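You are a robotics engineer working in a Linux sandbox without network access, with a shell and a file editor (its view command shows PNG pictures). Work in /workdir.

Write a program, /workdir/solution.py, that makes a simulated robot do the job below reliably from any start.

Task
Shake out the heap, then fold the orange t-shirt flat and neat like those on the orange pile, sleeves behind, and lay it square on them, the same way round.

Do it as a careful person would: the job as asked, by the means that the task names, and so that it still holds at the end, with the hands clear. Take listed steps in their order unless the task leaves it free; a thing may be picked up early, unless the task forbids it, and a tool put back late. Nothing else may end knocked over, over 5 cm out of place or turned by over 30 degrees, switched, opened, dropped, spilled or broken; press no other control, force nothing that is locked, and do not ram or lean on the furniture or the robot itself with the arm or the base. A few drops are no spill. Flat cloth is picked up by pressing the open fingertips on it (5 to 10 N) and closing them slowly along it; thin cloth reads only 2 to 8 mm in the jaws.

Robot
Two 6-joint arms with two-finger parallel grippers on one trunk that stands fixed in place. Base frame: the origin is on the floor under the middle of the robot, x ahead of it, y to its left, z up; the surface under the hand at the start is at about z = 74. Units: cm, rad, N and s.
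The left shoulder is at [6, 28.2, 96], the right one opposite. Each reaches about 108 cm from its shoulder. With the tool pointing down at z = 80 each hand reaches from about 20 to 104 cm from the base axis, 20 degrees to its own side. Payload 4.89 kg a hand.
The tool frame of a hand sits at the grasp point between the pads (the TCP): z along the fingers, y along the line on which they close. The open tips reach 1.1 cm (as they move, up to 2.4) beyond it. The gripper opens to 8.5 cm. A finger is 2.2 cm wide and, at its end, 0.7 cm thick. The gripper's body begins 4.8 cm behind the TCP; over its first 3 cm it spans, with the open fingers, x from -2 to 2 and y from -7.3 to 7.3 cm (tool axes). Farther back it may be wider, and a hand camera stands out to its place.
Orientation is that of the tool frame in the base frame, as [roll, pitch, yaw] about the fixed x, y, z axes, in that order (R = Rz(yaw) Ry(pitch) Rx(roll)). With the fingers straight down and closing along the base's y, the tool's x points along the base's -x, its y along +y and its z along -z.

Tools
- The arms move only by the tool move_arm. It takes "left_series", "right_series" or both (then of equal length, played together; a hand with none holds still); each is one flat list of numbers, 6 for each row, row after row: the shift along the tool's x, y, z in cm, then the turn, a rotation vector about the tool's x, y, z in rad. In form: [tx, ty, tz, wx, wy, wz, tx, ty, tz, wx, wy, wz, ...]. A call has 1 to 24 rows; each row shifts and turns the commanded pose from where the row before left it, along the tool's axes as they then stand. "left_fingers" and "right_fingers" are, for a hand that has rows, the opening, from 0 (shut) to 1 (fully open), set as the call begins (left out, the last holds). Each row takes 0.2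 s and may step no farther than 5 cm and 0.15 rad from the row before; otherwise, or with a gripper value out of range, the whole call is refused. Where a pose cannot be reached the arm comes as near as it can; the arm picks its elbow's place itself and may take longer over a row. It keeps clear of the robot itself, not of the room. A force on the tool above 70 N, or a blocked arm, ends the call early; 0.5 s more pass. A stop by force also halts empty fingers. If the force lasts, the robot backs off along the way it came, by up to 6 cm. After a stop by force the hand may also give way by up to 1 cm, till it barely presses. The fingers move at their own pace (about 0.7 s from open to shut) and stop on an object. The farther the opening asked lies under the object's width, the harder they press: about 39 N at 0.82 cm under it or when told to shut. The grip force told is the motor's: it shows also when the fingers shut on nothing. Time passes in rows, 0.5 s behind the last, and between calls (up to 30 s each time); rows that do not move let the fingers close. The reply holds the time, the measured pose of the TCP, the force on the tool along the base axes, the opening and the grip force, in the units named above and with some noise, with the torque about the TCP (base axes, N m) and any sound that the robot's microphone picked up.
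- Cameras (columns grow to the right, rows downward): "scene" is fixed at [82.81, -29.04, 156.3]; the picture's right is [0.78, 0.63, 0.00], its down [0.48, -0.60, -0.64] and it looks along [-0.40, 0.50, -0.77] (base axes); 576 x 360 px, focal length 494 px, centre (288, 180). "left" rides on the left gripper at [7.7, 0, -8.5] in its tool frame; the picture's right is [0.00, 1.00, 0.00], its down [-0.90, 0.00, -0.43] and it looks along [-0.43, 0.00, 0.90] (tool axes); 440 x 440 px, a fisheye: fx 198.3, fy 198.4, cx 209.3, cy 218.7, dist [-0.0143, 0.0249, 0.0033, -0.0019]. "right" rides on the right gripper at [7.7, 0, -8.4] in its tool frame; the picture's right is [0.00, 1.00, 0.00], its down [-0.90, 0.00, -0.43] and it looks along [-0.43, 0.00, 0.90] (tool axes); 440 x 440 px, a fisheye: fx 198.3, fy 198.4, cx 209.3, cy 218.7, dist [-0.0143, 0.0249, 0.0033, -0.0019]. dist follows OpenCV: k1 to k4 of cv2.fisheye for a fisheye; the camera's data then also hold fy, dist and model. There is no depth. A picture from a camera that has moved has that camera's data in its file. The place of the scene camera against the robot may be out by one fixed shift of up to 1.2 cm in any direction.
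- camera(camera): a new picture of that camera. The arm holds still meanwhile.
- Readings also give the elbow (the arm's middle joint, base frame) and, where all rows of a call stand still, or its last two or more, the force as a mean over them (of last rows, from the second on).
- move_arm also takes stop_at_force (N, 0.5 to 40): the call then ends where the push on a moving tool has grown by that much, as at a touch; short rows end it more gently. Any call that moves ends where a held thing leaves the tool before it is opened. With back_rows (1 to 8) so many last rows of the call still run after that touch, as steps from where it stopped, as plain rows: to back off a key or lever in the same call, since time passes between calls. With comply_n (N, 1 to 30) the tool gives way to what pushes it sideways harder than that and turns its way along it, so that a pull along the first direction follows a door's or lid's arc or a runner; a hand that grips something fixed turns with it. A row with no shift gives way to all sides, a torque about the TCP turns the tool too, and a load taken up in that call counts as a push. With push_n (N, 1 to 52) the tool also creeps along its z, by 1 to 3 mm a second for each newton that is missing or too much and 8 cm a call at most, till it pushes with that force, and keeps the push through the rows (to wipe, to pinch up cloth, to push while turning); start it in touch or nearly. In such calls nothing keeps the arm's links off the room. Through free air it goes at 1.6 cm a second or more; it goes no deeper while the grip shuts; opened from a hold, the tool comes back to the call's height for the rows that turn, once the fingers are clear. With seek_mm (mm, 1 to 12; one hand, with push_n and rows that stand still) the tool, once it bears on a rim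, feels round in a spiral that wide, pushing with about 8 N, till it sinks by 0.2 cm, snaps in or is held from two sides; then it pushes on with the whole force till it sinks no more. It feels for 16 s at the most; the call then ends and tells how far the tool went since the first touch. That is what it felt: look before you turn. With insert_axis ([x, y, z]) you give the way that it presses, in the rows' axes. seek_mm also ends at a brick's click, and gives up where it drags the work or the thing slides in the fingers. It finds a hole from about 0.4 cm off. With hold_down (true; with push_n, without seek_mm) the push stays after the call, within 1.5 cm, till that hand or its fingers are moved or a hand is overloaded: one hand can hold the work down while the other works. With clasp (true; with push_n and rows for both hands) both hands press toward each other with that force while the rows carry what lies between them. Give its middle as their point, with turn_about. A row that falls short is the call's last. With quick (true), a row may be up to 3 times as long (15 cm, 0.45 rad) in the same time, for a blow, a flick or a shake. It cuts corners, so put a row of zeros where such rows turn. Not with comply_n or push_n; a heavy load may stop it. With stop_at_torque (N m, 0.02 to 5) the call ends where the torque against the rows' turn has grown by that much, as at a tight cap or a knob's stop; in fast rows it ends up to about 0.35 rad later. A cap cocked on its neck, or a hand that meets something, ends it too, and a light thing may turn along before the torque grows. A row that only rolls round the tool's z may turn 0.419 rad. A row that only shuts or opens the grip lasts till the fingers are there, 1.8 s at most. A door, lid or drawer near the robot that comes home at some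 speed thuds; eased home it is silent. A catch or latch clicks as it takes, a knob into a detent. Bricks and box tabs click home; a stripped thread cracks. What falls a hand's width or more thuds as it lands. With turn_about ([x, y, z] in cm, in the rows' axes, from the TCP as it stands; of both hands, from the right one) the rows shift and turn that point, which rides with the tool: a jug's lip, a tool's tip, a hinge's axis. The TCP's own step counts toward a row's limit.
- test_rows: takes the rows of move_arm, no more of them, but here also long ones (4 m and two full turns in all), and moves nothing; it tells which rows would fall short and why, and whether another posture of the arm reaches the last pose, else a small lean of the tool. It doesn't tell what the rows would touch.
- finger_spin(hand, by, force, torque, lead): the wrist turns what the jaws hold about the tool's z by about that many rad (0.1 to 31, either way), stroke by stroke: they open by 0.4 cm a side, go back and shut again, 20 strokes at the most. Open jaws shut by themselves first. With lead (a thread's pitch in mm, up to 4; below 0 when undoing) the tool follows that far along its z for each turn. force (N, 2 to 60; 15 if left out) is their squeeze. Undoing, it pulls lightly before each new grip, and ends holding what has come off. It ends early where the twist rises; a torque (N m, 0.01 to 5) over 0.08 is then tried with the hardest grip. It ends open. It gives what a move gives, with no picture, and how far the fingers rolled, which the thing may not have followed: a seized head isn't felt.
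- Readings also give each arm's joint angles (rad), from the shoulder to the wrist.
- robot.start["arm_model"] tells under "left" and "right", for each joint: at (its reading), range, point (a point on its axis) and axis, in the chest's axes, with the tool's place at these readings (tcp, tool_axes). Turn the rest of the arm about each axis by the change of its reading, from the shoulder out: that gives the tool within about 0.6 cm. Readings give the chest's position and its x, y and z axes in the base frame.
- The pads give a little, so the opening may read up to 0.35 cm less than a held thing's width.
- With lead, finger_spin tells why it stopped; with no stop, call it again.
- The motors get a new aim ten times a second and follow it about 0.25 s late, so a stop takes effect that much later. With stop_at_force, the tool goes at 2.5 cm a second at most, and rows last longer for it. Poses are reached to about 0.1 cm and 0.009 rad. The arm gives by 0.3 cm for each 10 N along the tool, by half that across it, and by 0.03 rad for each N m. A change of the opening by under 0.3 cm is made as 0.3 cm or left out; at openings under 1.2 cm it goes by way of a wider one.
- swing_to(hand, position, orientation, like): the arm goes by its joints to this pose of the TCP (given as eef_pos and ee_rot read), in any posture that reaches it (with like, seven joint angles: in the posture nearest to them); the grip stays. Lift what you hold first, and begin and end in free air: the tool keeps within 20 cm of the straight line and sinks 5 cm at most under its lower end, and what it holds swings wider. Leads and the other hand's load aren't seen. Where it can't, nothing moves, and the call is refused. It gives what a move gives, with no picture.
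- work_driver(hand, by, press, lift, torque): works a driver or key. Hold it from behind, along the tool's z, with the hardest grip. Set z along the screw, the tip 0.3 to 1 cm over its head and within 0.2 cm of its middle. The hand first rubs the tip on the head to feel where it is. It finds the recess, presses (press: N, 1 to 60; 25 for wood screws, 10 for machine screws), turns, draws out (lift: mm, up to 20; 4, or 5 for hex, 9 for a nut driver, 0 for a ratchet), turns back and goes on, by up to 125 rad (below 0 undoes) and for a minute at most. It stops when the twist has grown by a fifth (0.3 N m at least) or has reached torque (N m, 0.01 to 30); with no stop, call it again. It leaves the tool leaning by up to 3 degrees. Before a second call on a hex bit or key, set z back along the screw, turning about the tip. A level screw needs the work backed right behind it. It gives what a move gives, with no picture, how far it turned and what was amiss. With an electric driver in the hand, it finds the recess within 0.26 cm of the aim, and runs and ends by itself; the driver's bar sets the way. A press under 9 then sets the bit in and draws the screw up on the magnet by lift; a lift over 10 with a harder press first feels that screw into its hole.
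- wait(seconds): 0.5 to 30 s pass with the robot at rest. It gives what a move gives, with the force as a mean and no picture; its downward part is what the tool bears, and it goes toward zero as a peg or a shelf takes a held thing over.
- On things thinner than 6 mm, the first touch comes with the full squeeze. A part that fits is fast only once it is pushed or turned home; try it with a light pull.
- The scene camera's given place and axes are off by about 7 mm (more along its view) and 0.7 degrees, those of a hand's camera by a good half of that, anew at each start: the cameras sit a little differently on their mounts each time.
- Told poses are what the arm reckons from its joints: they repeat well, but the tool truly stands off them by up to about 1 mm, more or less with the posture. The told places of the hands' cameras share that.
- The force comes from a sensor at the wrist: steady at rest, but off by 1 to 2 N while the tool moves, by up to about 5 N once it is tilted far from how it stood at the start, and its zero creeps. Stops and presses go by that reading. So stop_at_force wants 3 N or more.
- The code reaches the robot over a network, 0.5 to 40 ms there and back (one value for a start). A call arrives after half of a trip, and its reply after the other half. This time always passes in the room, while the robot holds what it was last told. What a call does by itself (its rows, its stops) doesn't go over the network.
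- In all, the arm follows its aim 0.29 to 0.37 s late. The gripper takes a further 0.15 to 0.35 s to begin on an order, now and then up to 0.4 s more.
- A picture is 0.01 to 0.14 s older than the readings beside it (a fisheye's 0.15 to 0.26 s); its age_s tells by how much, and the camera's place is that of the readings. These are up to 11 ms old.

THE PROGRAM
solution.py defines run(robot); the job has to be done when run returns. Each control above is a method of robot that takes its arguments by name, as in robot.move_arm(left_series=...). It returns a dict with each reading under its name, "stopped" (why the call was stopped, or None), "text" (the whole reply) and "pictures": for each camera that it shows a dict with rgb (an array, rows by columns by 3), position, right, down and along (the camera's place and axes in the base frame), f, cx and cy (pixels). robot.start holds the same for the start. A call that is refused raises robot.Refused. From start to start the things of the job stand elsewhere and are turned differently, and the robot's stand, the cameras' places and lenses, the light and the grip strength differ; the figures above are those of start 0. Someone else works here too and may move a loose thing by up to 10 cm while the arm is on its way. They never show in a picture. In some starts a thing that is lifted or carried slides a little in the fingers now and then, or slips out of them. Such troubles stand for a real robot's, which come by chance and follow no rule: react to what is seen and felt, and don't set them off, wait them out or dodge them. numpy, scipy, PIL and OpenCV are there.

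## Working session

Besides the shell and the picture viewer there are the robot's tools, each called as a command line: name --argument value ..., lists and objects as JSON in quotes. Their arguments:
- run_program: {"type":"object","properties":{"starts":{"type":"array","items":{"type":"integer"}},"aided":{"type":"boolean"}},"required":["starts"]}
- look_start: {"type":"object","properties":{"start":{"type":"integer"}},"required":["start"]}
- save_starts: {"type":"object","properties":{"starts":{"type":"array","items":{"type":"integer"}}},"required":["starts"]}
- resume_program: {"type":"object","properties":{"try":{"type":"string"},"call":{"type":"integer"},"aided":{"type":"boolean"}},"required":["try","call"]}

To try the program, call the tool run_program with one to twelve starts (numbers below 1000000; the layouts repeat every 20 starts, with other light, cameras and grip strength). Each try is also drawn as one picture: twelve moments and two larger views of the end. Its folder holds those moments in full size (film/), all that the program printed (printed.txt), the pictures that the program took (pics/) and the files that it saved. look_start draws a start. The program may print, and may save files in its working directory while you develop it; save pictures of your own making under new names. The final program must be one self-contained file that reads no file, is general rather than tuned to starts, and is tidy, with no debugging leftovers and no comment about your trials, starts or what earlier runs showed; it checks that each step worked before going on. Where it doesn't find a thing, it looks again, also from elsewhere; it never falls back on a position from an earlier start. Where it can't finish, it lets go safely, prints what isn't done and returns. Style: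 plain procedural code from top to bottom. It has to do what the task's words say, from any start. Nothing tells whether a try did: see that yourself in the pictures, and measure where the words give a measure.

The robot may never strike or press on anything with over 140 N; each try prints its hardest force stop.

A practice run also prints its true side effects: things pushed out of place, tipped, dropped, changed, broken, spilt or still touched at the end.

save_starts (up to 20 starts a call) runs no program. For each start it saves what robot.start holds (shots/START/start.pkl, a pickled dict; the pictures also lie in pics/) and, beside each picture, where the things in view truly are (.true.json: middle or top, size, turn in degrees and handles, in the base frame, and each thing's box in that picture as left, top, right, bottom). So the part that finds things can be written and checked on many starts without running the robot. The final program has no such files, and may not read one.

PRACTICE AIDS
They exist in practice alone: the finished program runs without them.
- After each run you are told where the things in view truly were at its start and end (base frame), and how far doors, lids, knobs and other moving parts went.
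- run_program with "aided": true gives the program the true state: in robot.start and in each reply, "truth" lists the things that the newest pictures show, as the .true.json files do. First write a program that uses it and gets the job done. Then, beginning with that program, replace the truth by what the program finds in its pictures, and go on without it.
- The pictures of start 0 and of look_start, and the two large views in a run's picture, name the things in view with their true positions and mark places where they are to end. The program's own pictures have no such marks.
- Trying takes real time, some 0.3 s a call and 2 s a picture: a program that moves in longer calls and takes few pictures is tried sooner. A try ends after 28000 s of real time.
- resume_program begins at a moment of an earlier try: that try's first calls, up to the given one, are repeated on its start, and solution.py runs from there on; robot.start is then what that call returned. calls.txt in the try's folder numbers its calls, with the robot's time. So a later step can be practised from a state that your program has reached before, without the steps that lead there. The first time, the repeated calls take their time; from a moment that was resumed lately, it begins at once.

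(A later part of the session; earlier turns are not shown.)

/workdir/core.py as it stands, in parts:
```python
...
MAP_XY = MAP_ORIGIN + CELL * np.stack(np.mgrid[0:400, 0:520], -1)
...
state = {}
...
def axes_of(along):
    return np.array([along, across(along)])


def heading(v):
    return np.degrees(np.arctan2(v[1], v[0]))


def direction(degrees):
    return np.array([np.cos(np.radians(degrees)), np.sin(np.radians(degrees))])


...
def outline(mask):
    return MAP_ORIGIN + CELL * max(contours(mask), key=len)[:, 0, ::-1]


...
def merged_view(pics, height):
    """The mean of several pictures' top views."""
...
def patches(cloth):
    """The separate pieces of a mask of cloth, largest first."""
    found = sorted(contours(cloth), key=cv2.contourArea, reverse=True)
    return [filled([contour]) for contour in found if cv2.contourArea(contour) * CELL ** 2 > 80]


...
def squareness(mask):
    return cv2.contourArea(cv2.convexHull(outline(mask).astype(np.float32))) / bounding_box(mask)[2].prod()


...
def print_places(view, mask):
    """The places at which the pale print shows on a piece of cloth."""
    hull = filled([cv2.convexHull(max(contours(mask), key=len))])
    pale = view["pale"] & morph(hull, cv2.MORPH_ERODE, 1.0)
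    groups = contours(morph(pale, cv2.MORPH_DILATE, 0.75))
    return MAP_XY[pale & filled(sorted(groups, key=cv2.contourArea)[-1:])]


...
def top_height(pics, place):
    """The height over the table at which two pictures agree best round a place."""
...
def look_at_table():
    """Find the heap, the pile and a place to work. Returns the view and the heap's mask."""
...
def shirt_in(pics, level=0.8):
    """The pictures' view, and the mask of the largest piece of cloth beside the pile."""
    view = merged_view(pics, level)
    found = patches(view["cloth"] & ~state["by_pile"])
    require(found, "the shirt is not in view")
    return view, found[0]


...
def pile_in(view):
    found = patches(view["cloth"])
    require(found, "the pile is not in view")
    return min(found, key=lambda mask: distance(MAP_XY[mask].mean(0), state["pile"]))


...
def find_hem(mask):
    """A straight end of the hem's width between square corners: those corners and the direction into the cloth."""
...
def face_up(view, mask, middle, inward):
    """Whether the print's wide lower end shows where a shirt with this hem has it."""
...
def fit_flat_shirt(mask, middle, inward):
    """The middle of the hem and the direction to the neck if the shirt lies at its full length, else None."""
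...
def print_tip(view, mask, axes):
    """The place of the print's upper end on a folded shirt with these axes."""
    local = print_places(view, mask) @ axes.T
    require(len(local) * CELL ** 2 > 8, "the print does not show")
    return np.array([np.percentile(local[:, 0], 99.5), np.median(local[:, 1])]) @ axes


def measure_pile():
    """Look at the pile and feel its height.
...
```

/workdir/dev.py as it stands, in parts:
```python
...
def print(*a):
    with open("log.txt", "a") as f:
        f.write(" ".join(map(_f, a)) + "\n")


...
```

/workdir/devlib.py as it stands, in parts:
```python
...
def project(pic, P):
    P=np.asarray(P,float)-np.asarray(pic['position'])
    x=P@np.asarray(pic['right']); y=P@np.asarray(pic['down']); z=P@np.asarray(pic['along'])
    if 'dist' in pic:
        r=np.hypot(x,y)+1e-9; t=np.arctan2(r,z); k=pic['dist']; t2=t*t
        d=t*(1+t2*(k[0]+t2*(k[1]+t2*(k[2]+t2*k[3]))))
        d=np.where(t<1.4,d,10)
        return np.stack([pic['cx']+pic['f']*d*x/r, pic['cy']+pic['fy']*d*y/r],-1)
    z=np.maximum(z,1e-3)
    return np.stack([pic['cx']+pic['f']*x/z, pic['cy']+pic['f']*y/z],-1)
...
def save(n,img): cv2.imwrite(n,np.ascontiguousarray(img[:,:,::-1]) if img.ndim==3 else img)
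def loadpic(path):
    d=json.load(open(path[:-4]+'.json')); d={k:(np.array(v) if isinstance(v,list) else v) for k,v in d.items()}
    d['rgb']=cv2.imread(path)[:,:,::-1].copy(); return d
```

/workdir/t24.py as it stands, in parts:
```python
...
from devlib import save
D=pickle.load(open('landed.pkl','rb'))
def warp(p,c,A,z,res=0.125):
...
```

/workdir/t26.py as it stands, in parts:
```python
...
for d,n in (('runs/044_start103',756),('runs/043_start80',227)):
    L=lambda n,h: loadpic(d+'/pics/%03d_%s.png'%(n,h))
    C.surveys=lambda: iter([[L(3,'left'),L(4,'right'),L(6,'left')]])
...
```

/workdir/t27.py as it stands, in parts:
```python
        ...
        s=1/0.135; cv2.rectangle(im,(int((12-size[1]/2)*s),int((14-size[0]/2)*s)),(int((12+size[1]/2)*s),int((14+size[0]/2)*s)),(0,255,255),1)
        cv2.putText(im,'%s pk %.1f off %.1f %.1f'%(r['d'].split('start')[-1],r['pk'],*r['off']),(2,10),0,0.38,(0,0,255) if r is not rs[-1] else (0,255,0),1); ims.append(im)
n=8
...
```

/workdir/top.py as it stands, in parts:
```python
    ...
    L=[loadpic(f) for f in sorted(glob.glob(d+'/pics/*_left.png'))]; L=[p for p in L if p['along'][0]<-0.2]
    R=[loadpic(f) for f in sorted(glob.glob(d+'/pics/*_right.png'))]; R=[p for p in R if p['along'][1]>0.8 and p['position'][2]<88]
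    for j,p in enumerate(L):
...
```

View /workdir/viz/z.png

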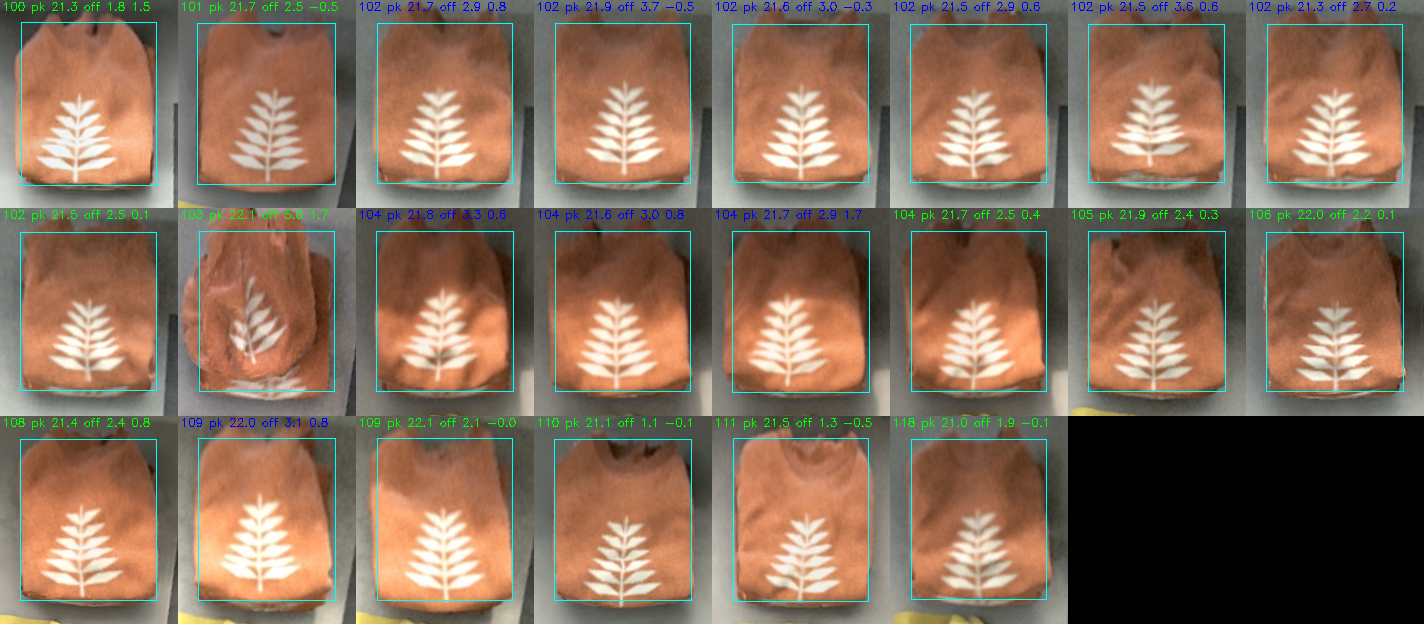

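```bash
cd /workdir && ls runs/044_start100/film; python3 -c "
import cv2; print(cv2.imread('runs/044_start100/film.png').shape)"
```

```text
00_0s.png
01_15s.png
02_35s.png
03_49s.png
04_69s.png
05_81s.png
06_105s.png
07_117s.png
08_140s.png
09_157s.png
10_188s.png
11_206s.png
(1000, 1280, 3)
```

View /workdir/runs/044_start100/film.png

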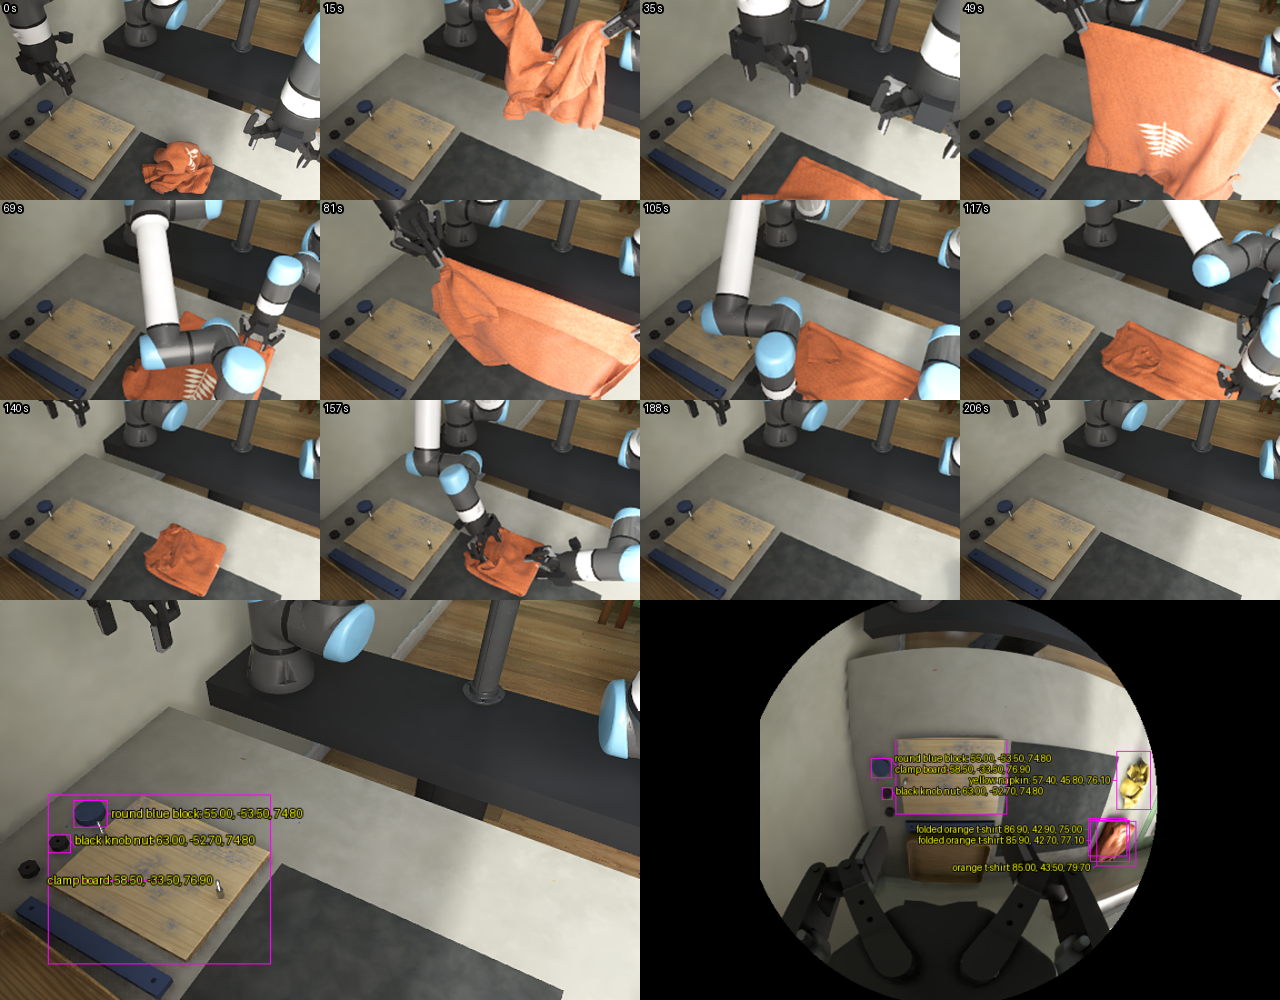

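```bash
cd /workdir && cat > t28.py <<'E'
import pickle,cv2,numpy as np,core
from devlib import save
D=pickle.load(open('landed.pkl','rb'))
res=0.2
def warp(p,c,A,z,u0,u1,v,res=res,sv=1.0):
    U,V=np.meshgrid(np.arange(u1,u0,-res),np.arange(v,-v,-res),indexing='ij'); xy=c+U[...,None]*A[0]+sv*V[...,None]*A[1]
    return cv2.remap(p['rgb'],core.project(p,np.dstack([xy,np.full(U.shape,z)]))[0],None,cv2.INTER_CUBIC)
def feat(im):
    im=im.astype(np.float32)+2; r=np.log(im[...,0]); m=(np.log(im[...,0]/im[...,1])>0.3).astype(np.float32)
    bl=lambda s: cv2.GaussianBlur(r*m,(0,0),s/res)/(cv2.GaussianBlur(m,(0,0),s/res)+1e-3)
    return np.clip(bl(0.25)-bl(0.8),-0.06,0.06)*cv2.erode(m,np.ones((3,3)))
for o in D:
    L=o['L']; c=L['c']+L['meas']@L['A']; A=L['A']
    T=np.mean([feat(warp(p,c,A,77.7,-2,14,11)) for p in o['before']],0)[25:-18,17:-17]
    best=(-1,)
    for sv in (1.0,0.93,0.86):
      for a in (-8,-4,0,4,8):
        B=core.axes_of(core.direction(core.heading(A[0])+a))
        F=feat(warp(o['top'],c,B,80.,0,15,11,sv=sv)); M=cv2.matchTemplate(F,T,cv2.TM_CCOEFF_NORMED); _,mx,_,loc=cv2.minMaxLoc(M)
        best=max(best,(mx,sv,a,15-9-loc[1]*res,(17-loc[0])*res))
    o['b']=best
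ims=[]
for o in sorted(D,key=lambda o:-o['b'][0]):
    L=o['L']; im=warp(o['top'],L['c'],L['A'],80.,-13,13,11.5,0.155); im=(255*(im/255.)**0.75).astype(np.uint8)
    cv2.putText(im,o['name'],(2,10),0,0.38,(0,255,255),1); cv2.putText(im,'%.2f %.2f %d %.1f %.1f'%o['b'],(2,im.shape[0]-3),0,0.38,(0,0,255),1); ims.append(im)
n=10
while len(ims)%n: ims.append(ims[0]*0)
ims[-1][:T.shape[0],:T.shape[1]]=(128+2000*T[...,None]).astype(np.uint8)
save('viz/z.png',np.vstack([np.hstack(ims[i:i+n]) for i in range(0,len(ims),n)]))
E
python3 t28.py
```

```text
(no output)
```

View /workdir/viz/z.png

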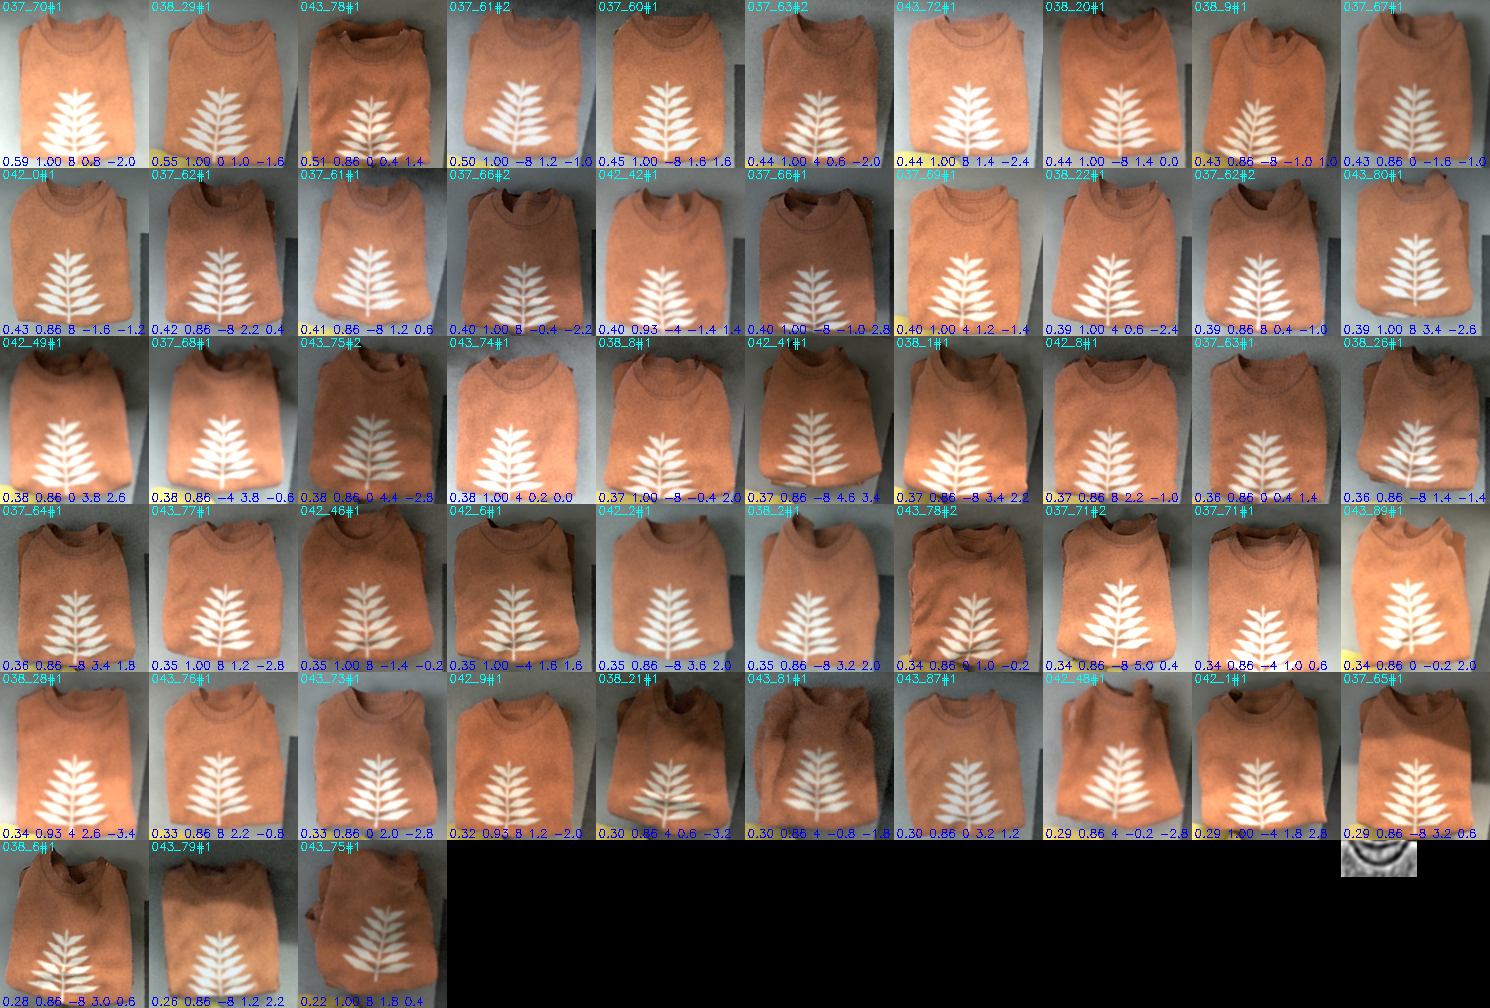

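```bash
cd /workdir && cat > t29.py <<'E'
import pickle,cv2,numpy as np,core as C
D=pickle.load(open('landed.pkl','rb'))
rows=[]
for o in D:
    L=o['L']; C.state.update(pile=L['c']+L['meas']@L['A'],reply={'stopped':1})
    C.look_at_pile=lambda: o['before']; C.press_on=lambda *a: L['h']; C.lift=lambda *a: None
    m,A,size,tip=C.measure_pile(); h=L['h']
    v=C.merged_view([o['top']],h+3.0); mask=C.pile_in(v)
    pp=(C.print_places(v,mask)-tip)@A.T
    off=A@(C.print_tip(v,mask,A)-tip)
    v2=C.merged_view([o['top']],h+1.0); loc=(C.outline(C.pile_in(v2))-m)@A.T
    k=L['k']; near=np.sort(k[:,0])[:2].mean()+11.45
    top=pp[pp[:,0]>pp[:,0].max()-4,1].mean(); low=pp[(pp[:,0]<pp[:,0].max()-6)&(pp[:,0]>pp[:,0].max()-10),1].mean()
    rows.append([*off,*(L['off'] or (0,0)),*(loc.min(0)+size/2),*(loc.max(0)-size/2),near,L['n'][0],(k[:,1].min()+k[:,1].max())/2,(np.array(L['s']['centre'][:2])-L['c'])@L['A'][0],(np.array(L['s']['centre'][:2])-L['c'])@L['A'][1],np.ptp(np.percentile(pp[:,1],[0.5,99.5])),top-low,L['pk']])
    if o['name']>'042': print(o['name'],np.round(rows[-1],1).tolist())
R=np.array(rows); np.save('t29.npy',R)
def reg(x,y,n):
    X=np.c_[R[:,x],np.ones(len(R))]; b=np.linalg.lstsq(X,R[:,y],rcond=None)[0]; print(n,np.round(b,2),'res %.2f of %.2f'%((R[:,y]-X@b).std(),R[:,y].std()))
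for y,n in ((8,'near'),(9,'neck'),(11,'centre u')): reg([0],y,n+'~top off'); reg([2],y,n+'~old off'); reg([6],y,n+'~hi'); reg([0,15],y,n+'~top off,pk')
for y,n in ((10,'v mid'),(12,'centre v')): reg([1],y,n+'~top'); reg([3],y,n+'~old'); reg([5,7],y,n+'~lo,hi')
reg([2],0,'top~old'); print(R.mean(0).round(2),R.std(0).round(2))
E
python3 t29.py
```

```text
042_0#1 [1.9, 1.0, 2.0, 0.5, -0.4, 0.1, 1.4, 1.4, 1.1, 10.4, -0.1, -1.3, 0.5, 8.9, 0.1, 21.9]
042_1#1 [2.0, 1.4, 1.2, 0.4, 0.0, -0.3, 2.9, 2.2, 0.6, 10.1, -0.0, -2.1, 0.1, 8.5, 0.2, 21.4]
042_2#1 [1.7, 0.8, 2.5, -0.6, -0.1, 0.0, 1.4, 1.0, 2.2, 11.2, -1.0, -0.9, -0.8, 8.6, 0.0, 21.7]
042_41#1 [2.6, 1.6, 4.0, 0.5, 0.2, 0.0, 2.1, 1.2, 2.9, 11.8, -0.8, -0.0, -0.2, 9.2, 0.0, 21.4]
042_42#1 [-0.9, 1.5, -0.4, 1.0, -1.6, 0.8, -0.7, 1.5, 0.6, 9.2, 0.4, -2.3, 0.3, 8.5, 0.4, 21.3]
042_46#1 [2.8, 0.5, 2.2, 0.5, -0.1, -0.9, 3.6, 1.9, 1.6, 11.6, -0.0, -1.4, 1.1, 8.9, 0.2, 21.9]
042_48#1 [3.5, 0.1, 3.6, -0.6, -0.4, -0.6, 2.0, 1.1, 2.3, 10.8, -0.4, -1.0, -0.1, 8.8, -0.5, 22.3]
042_49#1 [1.8, 1.8, 2.3, 0.7, -0.6, 0.2, 1.7, 1.3, 0.9, 10.6, -0.4, -1.7, 0.3, 8.6, 0.3, 21.0]
042_6#1 [2.0, 0.8, 2.0, 1.0, -0.6, -0.1, 1.1, 1.6, 1.1, 10.5, 0.7, -1.6, 1.0, 8.5, 0.0, 21.6]
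042_8#1 [0.7, 1.6, 0.4, 0.8, -1.3, -0.0, 0.4, 1.4, 0.1, 9.2, -0.2, -2.5, -0.2, 8.7, -0.1, 21.0]
042_9#1 [0.2, 2.5, 1.9, 1.4, -1.6, 1.3, -0.2, 2.0, 0.4, 9.9, 0.8, -2.1, 0.6, 8.3, -0.2, 21.1]
043_72#1 [1.8, -0.2, 1.7, 0.1, 0.1, -0.7, 1.1, 0.4, 1.0, 10.4, 0.0, -1.3, 0.3, 9.2, -0.1, 21.4]
043_73#1 [1.6, -0.8, 1.7, -1.1, -0.6, -1.0, 0.7, 0.4, 1.0, 10.2, -0.8, -1.8, -0.3, 8.5, 0.0, 21.9]
043_74#1 [0.7, 2.3, 1.2, 1.3, -1.1, 0.4, 0.5, 1.4, 0.5, 10.1, 0.5, -2.0, -0.1, 9.0, -0.2, 21.4]
043_75#1 [4.7, -1.6, 4.5, -1.3, 0.3, -1.9, 2.5, 1.2, 2.4, 11.1, -0.8, -0.4, -0.2, 9.1, -0.6, 22.2]
043_75#2 [2.8, 0.0, 2.6, 0.4, -1.1, -0.8, 2.4, 0.9, 0.5, 10.2, 0.4, -1.9, 0.1, 8.9, -0.2, 22.2]
043_76#1 [1.8, 0.8, 2.0, 0.6, -0.2, -0.4, 1.1, 0.2, 0.9, 10.8, -0.1, -1.5, -0.1, 8.5, -0.2, 21.8]
043_77#1 [1.8, 0.3, 2.1, -0.3, -0.4, -0.4, 0.4, 0.4, 1.4, 10.7, -0.4, -1.5, -0.2, 8.4, 0.1, 21.5]
043_78#1 [0.2, 0.4, -0.6, -0.1, -0.6, 0.2, 0.8, 1.1, -0.7, 7.2, 0.1, -3.3, -0.1, 8.6, -0.1, 21.4]
043_78#2 [1.4, -0.6, 0.8, -0.9, -0.4, -0.2, 1.1, 0.7, 0.2, 9.1, -0.1, -2.9, -0.1, 8.6, -0.5, 21.2]
043_79#1 [0.7, 1.3, 0.2, -0.7, 0.0, 1.4, 0.6, 1.4, 0.5, 8.0, -1.1, -2.1, -0.7, 8.9, 0.2, 20.8]
043_80#1 [3.2, -0.2, 4.5, 0.2, 0.4, -0.1, 1.9, 0.1, 2.7, 12.9, 0.4, 0.4, 1.1, 9.0, -0.1, 23.1]
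043_81#1 [3.1, 0.1, 3.0, -0.3, 0.0, -0.2, 1.9, 1.6, 1.0, 10.9, -0.1, -1.6, 0.3, 8.5, 0.0, 22.1]
043_87#1 [1.5, 0.4, 1.5, -1.0, -0.8, 0.7, 0.8, 1.5, -0.5, 8.9, -0.5, -2.8, 0.0, 8.7, 0.1, 21.7]
043_89#1 [3.3, 0.9, 2.6, 0.0, -0.1, 0.2, 2.5, 1.0, -0.4, 9.8, -0.6, -2.5, 0.2, 8.6, 0.3, 22.3]
near~top off [0.42 0.15] res 0.81 of 0.95
near~old off [ 0.55 -0.12] res 0.62 of 0.95
near~hi [0.31 0.34] res 0.91 of 0.95
near~top off,pk [ 0.39  0.13 -2.65] res 0.80 of 0.95
neck~top off [0.65 9.08] res 0.76 of 1.08
neck~old off [0.71 8.88] res 0.56 of 1.08
neck~hi [0.52 9.32] res 0.98 of 1.08
neck~top off,pk [ 0.49  0.59 -3.48] res 0.72 of 1.08
centre u~top off [ 0.42 -2.46] res 0.69 of 0.85
centre u~old off [ 0.56 -2.73] res 0.45 of 0.85
centre u~hi [ 0.27 -2.22] res 0.82 of 0.85
centre u~top off,pk [  0.3    0.43 -11.59] res 0.67 of 0.85
v mid~top [ 0.17 -0.15] res 0.46 of 0.48
v mid~old [ 0.53 -0.15] res 0.33 of 0.48
v mid~lo,hi [ 0.09  0.09 -0.11] res 0.47 of 0.48
centre v~top [-0.05 -0.03] res 0.46 of 0.47
centre v~old [ 0.21 -0.1 ] res 0.45 of 0.47
centre v~lo,hi [-0.02  0.13 -0.17] res 0.46 of 0.47
top~old [0.75 0.22] res 0.67 of 1.18
[ 1.37  0.61  1.53  0.19 -0.85 -0.14  1.24  0.82  0.73  9.96 -0.05 -1.88
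 -0.06  8.87 -0.09 21.7 ] [1.18 0.85 1.3  0.67 0.68 0.59 0.86 0.64 0.95 1.08 0.48 0.85 0.47 0.3
 0.22 0.53]
```

```bash
cd /workdir && python3 - <<'E'
import pickle,numpy as np
D=pickle.load(open('landed.pkl','rb'))
low=[o for o in D if (o['name']>'043' or o['name'].split('#')[0] in ('042_0','042_1','042_2','042_6','042_8','042_9')) and o['L']['gap']>0.55]
def reg(X,y,n):
    X=np.c_[X,np.ones(len(y))]; b=np.linalg.lstsq(X,y,rcond=None)[0]; r=y-X@b; se=np.sqrt(np.diag(np.linalg.inv(X.T@X))*r.var()*len(y)/(len(y)-X.shape[1])); print(n,np.round(b,2),'+-',np.round(se,2),'res %.2f of %.2f'%(r.std(),y.std()))
g=np.array([o['L']['gap']-0.8 for o in low]); pk=np.array([o['L']['pk']-21.6 for o in low]); off=np.array([o['L']['off'][0] for o in low]); meas=np.array([o['L']['meas'][0]+0.7 for o in low])
cu=np.array([(np.array(o['L']['s']['centre'][:2])-o['L']['c'])@o['L']['A'][0] for o in low])
reg(g,off,'off~gap'); reg(np.c_[g,pk],off,'off~gap,pk'); reg(np.c_[g,pk,meas],off,'off~gap,pk,meas'); reg(np.c_[g,pk,meas],cu,'cu~gap,pk,meas')
R=pickle.load(open('replay.pkl','rb'))
h0=np.array([r['h0'] for rs in R for r in rs[:1] if 'off' in r]); o=np.array([r['off'][0] for rs in R for r in rs[:1] if 'off' in r]); reg(h0-3.3,o,'044 off~stereo height')
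import core as C
hs=np.array([C.top_height(o['before'],o['L']['c']) for o in low]); reg(hs-3.3,off,'off~stereo'); reg(hs-3.3,meas,'meas~stereo'); print(np.round(hs,1),[round(o['L']['h'],1) for o in low])
al=[o for o in D]; hs=np.array([C.top_height(o['before'],o['L']['c']) for o in al]); reg(hs-3.3,np.array([o['L']['meas'][0] for o in al]),'all: meas~stereo'); print(hs.mean(),hs.std(),np.mean([o['L']['h'] for o in al]),np.std([o['L']['h'] for o in al]))
E
```

```text
off~gap [-8.38  2.  ] +- [3.97 0.27] res 0.98 of 1.11
off~gap,pk [0.21 1.79 1.65] +- [2.9  0.33 0.18] res 0.59 of 1.11
off~gap,pk,meas [-2.71  1.31  0.87  1.79] +- [2.87 0.36 0.38 0.17] res 0.50 of 1.11
cu~gap,pk,meas [-3.4   0.19  1.51 -1.72] +- [2.03 0.25 0.27 0.12] res 0.36 of 0.80
044 off~stereo height [-0.61  2.26] +- [0.45 0.21] res 0.62 of 0.68
off~stereo [-1.05  1.78] +- [0.52 0.24] res 0.99 of 1.11
meas~stereo [-0.48 -0.02] +- [0.19 0.09] res 0.36 of 0.42
[3.4 3.6 2.8 3.6 4.  3.  3.8 3.  4.  3.6 2.2 3.2 3.6 3.8 3.  2.6 3.4 3.2
 3.4] [4.1, 4.1, 4.1, 4.1, 4.1, 4.1, 4.1, 4.1, 4.2, 4.1, 4.2, 4.2, 4.0, 4.0, 4.2, 4.2, 4.1, 4.1, 4.2]
all: meas~stereo [-0.57 -0.59] +- [0.15 0.06] res 0.41 of 0.47
3.3471698113207538 0.3849056603773584 4.10433962264151 0.04204711795307129
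```

```bash
cd /workdir && cat > t30.py <<'E'
import pickle,cv2,numpy as np,core as C
from devlib import save
R=pickle.load(open('replay.pkl','rb'))
ims=[]
for rs in R:
    for r in rs[:5 if '103' in rs[0]['d'] else 1]:
        pics=r['pkpics']; v=C.merged_view(pics,2.5); c=C.MAP_XY[min(C.patches(v['cloth']),key=lambda m:np.linalg.norm(C.MAP_XY[m].mean(0)-(52,0)))].mean(0)
        X,Y=np.meshgrid(c[0]+np.arange(12,-12,-0.08),c[1]+np.arange(14,-14,-0.08),indexing='ij'); im=0;k=1e-9
        for p in pics:
            px,seen=C.project(p,np.dstack([X,Y,np.full(X.shape,76.5)])); w=np.exp(-abs(Y-p['position'][1])/1.5); im=im+cv2.remap(p['rgb'],px,None,cv2.INTER_CUBIC)*w[...,None]; k=k+w
        im=(255*np.clip(im/k[...,None]/255,0,1)**0.75).astype(np.uint8); cv2.putText(im,'%s pk %.1f'%(r['d'].split('start')[-1],r['pk']),(2,14),0,0.5,(0,255,255),1); ims.append(cv2.resize(im,(350,300)))
n=4
while len(ims)%n: ims.append(ims[0]*0)
save('viz/z.png',np.vstack([np.hstack(ims[i:i+n]) for i in range(0,len(ims),n)]))
E
python3 t30.py
```

```text
(no output)
```

View /workdir/viz/z.png

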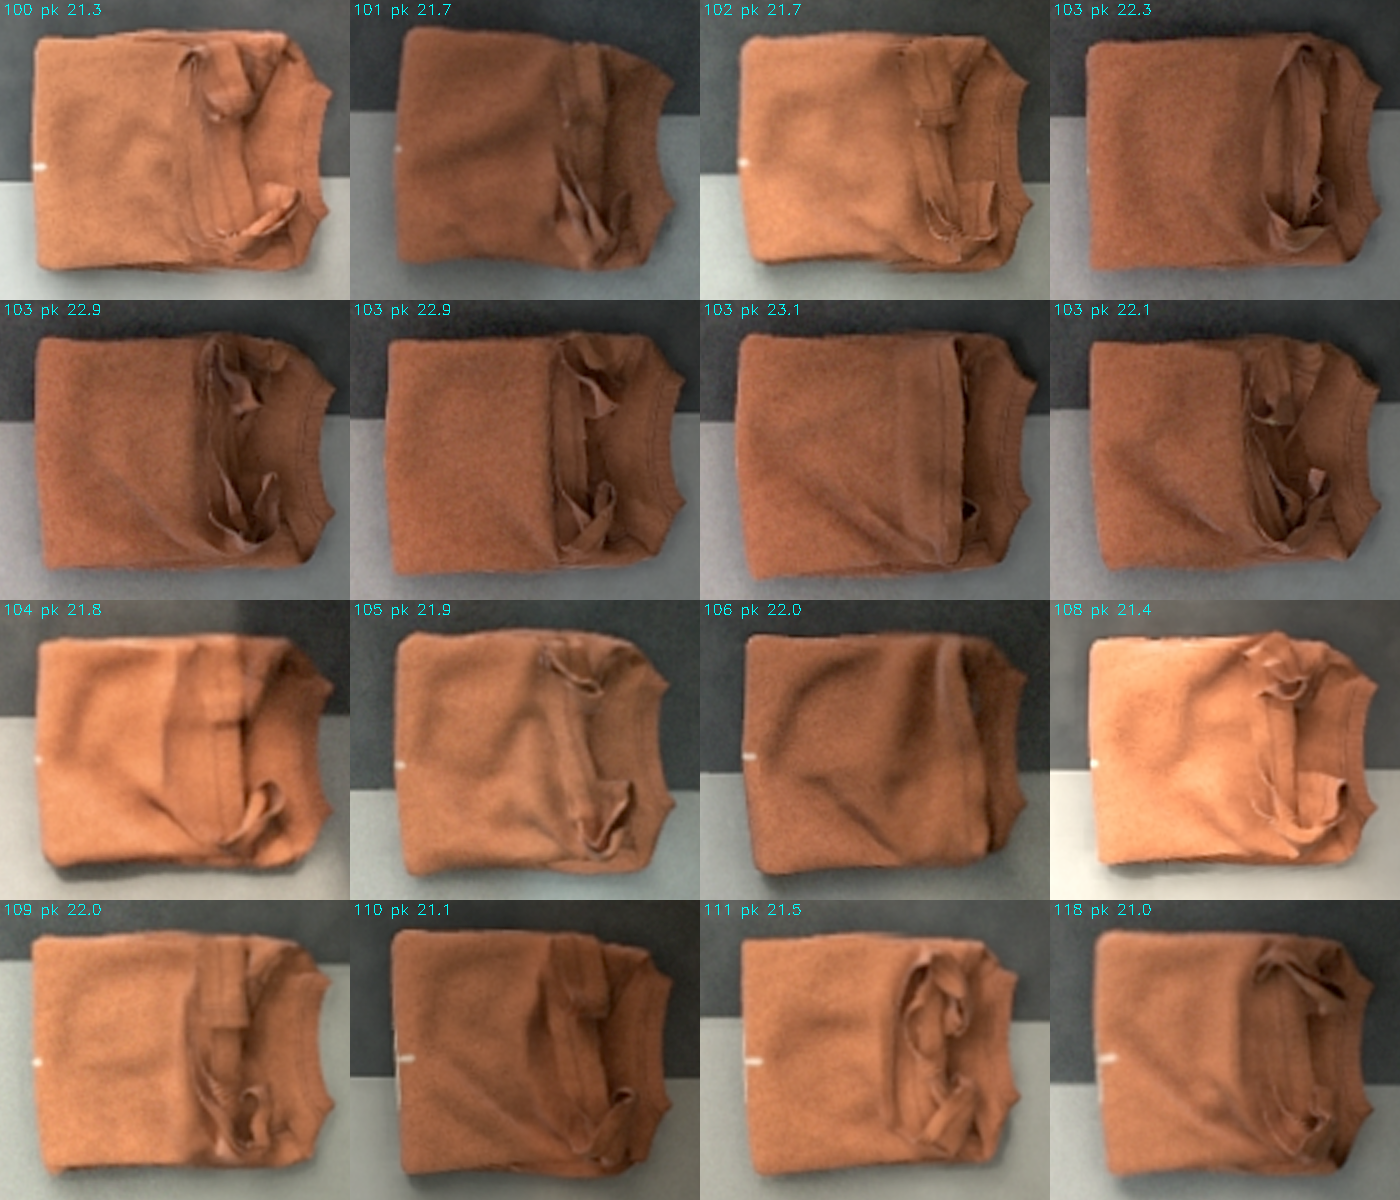

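```bash
cd /workdir && cat > t31.py <<'E'
import sys,glob,cv2,numpy as np,core as C
from devlib import *
d=sys.argv[1]; lo,hi=int(sys.argv[2]),int(sys.argv[3])
L=lambda n,h: loadpic(d+'/pics/%03d_%s.png'%(n,h))
C.surveys=lambda: iter([[L(3,'left'),L(4,'right'),L(6,'left')]]); C.state.update(grips=np.zeros((2,2))); C.look_at_table()
ims=[]
for n in sorted(int(f.split('/')[-1].split('_')[0]) for f in glob.glob(d+'/pics/*_right.png')):
    if not lo<n<=hi+1: continue
    pics=[L(n-1,'left'),L(n,'right')]
    if pics[0]['position'][2]<123: continue
    v,mask=C.shirt_in(pics); hem=C.find_hem(mask); g=0.36
    X,Y=np.meshgrid(np.arange(92,20,-g),np.arange(42,-22,-g),indexing='ij'); im=0;k=1e-9
    for p in pics:
        px,seen=C.project(p,np.dstack([X,Y,np.full(X.shape,74.8)])); w=np.exp(-abs(Y-p['position'][1])/3); im=im+cv2.remap(p['rgb'],px,None,cv2.INTER_CUBIC)*w[...,None]; k=k+w
    im=(255*np.clip(im/k[...,None]/255,0,1)**0.7).astype(np.uint8); t=''
    if hem:
        p,q,i=hem; t='H%s'%'-+'[int(C.face_up(v,mask,(p+q)/2,i))]+(' flat' if C.fit_flat_shirt(mask,(p+q)/2,i) else '')
    cv2.putText(im,'%d %s'%(n-1,t),(2,12),0,0.45,(0,255,255),1); ims.append(im)
n=8
while len(ims)%n: ims.append(ims[0]*0)
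save('viz/z.png',np.vstack([np.hstack(ims[i:i+n]) for i in range(0,len(ims),n)]))
E
python3 t31.py runs/044_start103 570 1400
```

```text
(no output)
```

View /workdir/viz/z.png

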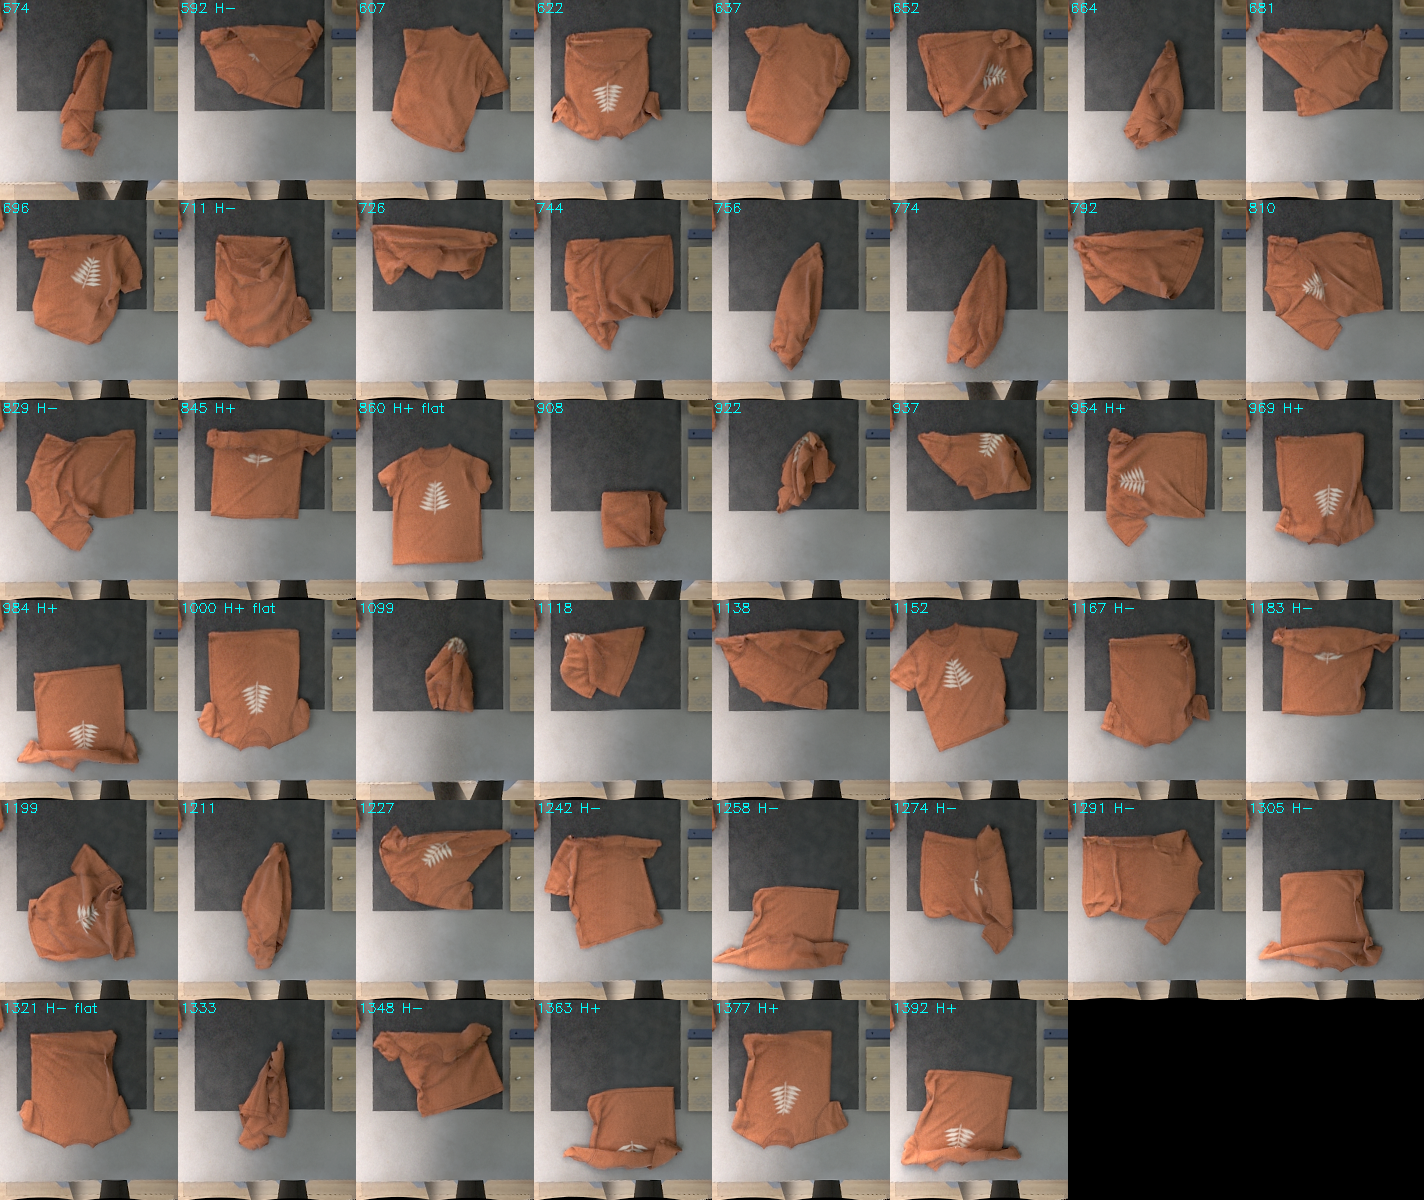

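```bash
cd /workdir && grep -l "Setback: dev" runs/0[34]*/log.txt | wc -l; python3 - <<'E'
import pickle,numpy as np,core as C
D=pickle.load(open('landed.pkl','rb')); rows=[]
for o in D:
    L=o['L']; C.state.update(pile=L['c']); v=C.merged_view([o['top']],L['h']+1); m=C.pile_in(v)
    loc=C.outline(m)@L['A'].T; rows.append((*(np.ptp(loc,axis=0)-L['size']),C.squareness(m),o['name']))
for k in range(3):
    s=sorted(rows,key=lambda r:r[k]); print([('%.2f'%r[k],r[3]) for r in s[:3]+s[-6:]], np.mean([r[k] for r in rows]))
E
```

```text
0
[('0.58', '043_79#1'), ('0.62', '043_77#1'), ('0.94', '042_42#1'), ('3.21', '038_21#1'), ('3.25', '038_6#1'), ('3.27', '038_28#1'), ('3.29', '038_1#1'), ('3.50', '042_46#1'), ('3.53', '043_75#2')] 2.049820012602079
[('-0.50', '037_60#1'), ('-0.46', '037_71#1'), ('-0.19', '037_69#1'), ('1.75', '038_6#1'), ('1.75', '043_81#1'), ('2.25', '042_46#1'), ('2.28', '042_1#1'), ('2.46', '038_8#1'), ('2.78', '043_75#1')] 0.9116489391114155
[('0.81', '042_48#1'), ('0.81', '038_21#1'), ('0.82', '042_41#1'), ('0.92', '037_60#1'), ('0.92', '043_72#1'), ('0.92', '037_69#1'), ('0.92', '043_78#1'), ('0.92', '037_66#1'), ('0.93', '037_71#1')] 0.882148890500535
```

```bash
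cd /workdir && cat > t32.py <<'E'
import pickle,cv2,numpy as np,core as C
from devlib import save
D=pickle.load(open('landed.pkl','rb')); rows=[]
for o in D:
    L=o['L']; C.state.update(pile=L['c']); v=C.merged_view([o['top']],L['h']+1); m=C.pile_in(v)
    loc=C.outline(m)@L['A'].T; ex=np.ptp(loc,axis=0)-L['size']
    U,V=np.meshgrid(np.arange(13,-13,-0.155),np.arange(11.5,-11.5,-0.155),indexing='ij'); xy=L['c']+U[...,None]*L['A'][0]+V[...,None]*L['A'][1]
    im=cv2.remap(o['top']['rgb'],C.project(o['top'],np.dstack([xy,np.full(U.shape,80.)]))[0],None,cv2.INTER_CUBIC); im=(255*(im/255.)**0.75).astype(np.uint8)
    cv2.putText(im,o['name'],(2,10),0,0.38,(0,255,255),1); cv2.putText(im,'%.3f %.1f %.1f'%(C.squareness(m),*ex),(2,im.shape[0]-3),0,0.42,(0,0,255),1); rows.append((C.squareness(m),im))
ims=[r[1] for r in sorted(rows,key=lambda r:r[0])][:30]; n=10
save('viz/z.png',np.vstack([np.hstack(ims[i:i+n]) for i in range(0,len(ims),n)]))
E
python3 t32.py
```

```text
(no output)
```

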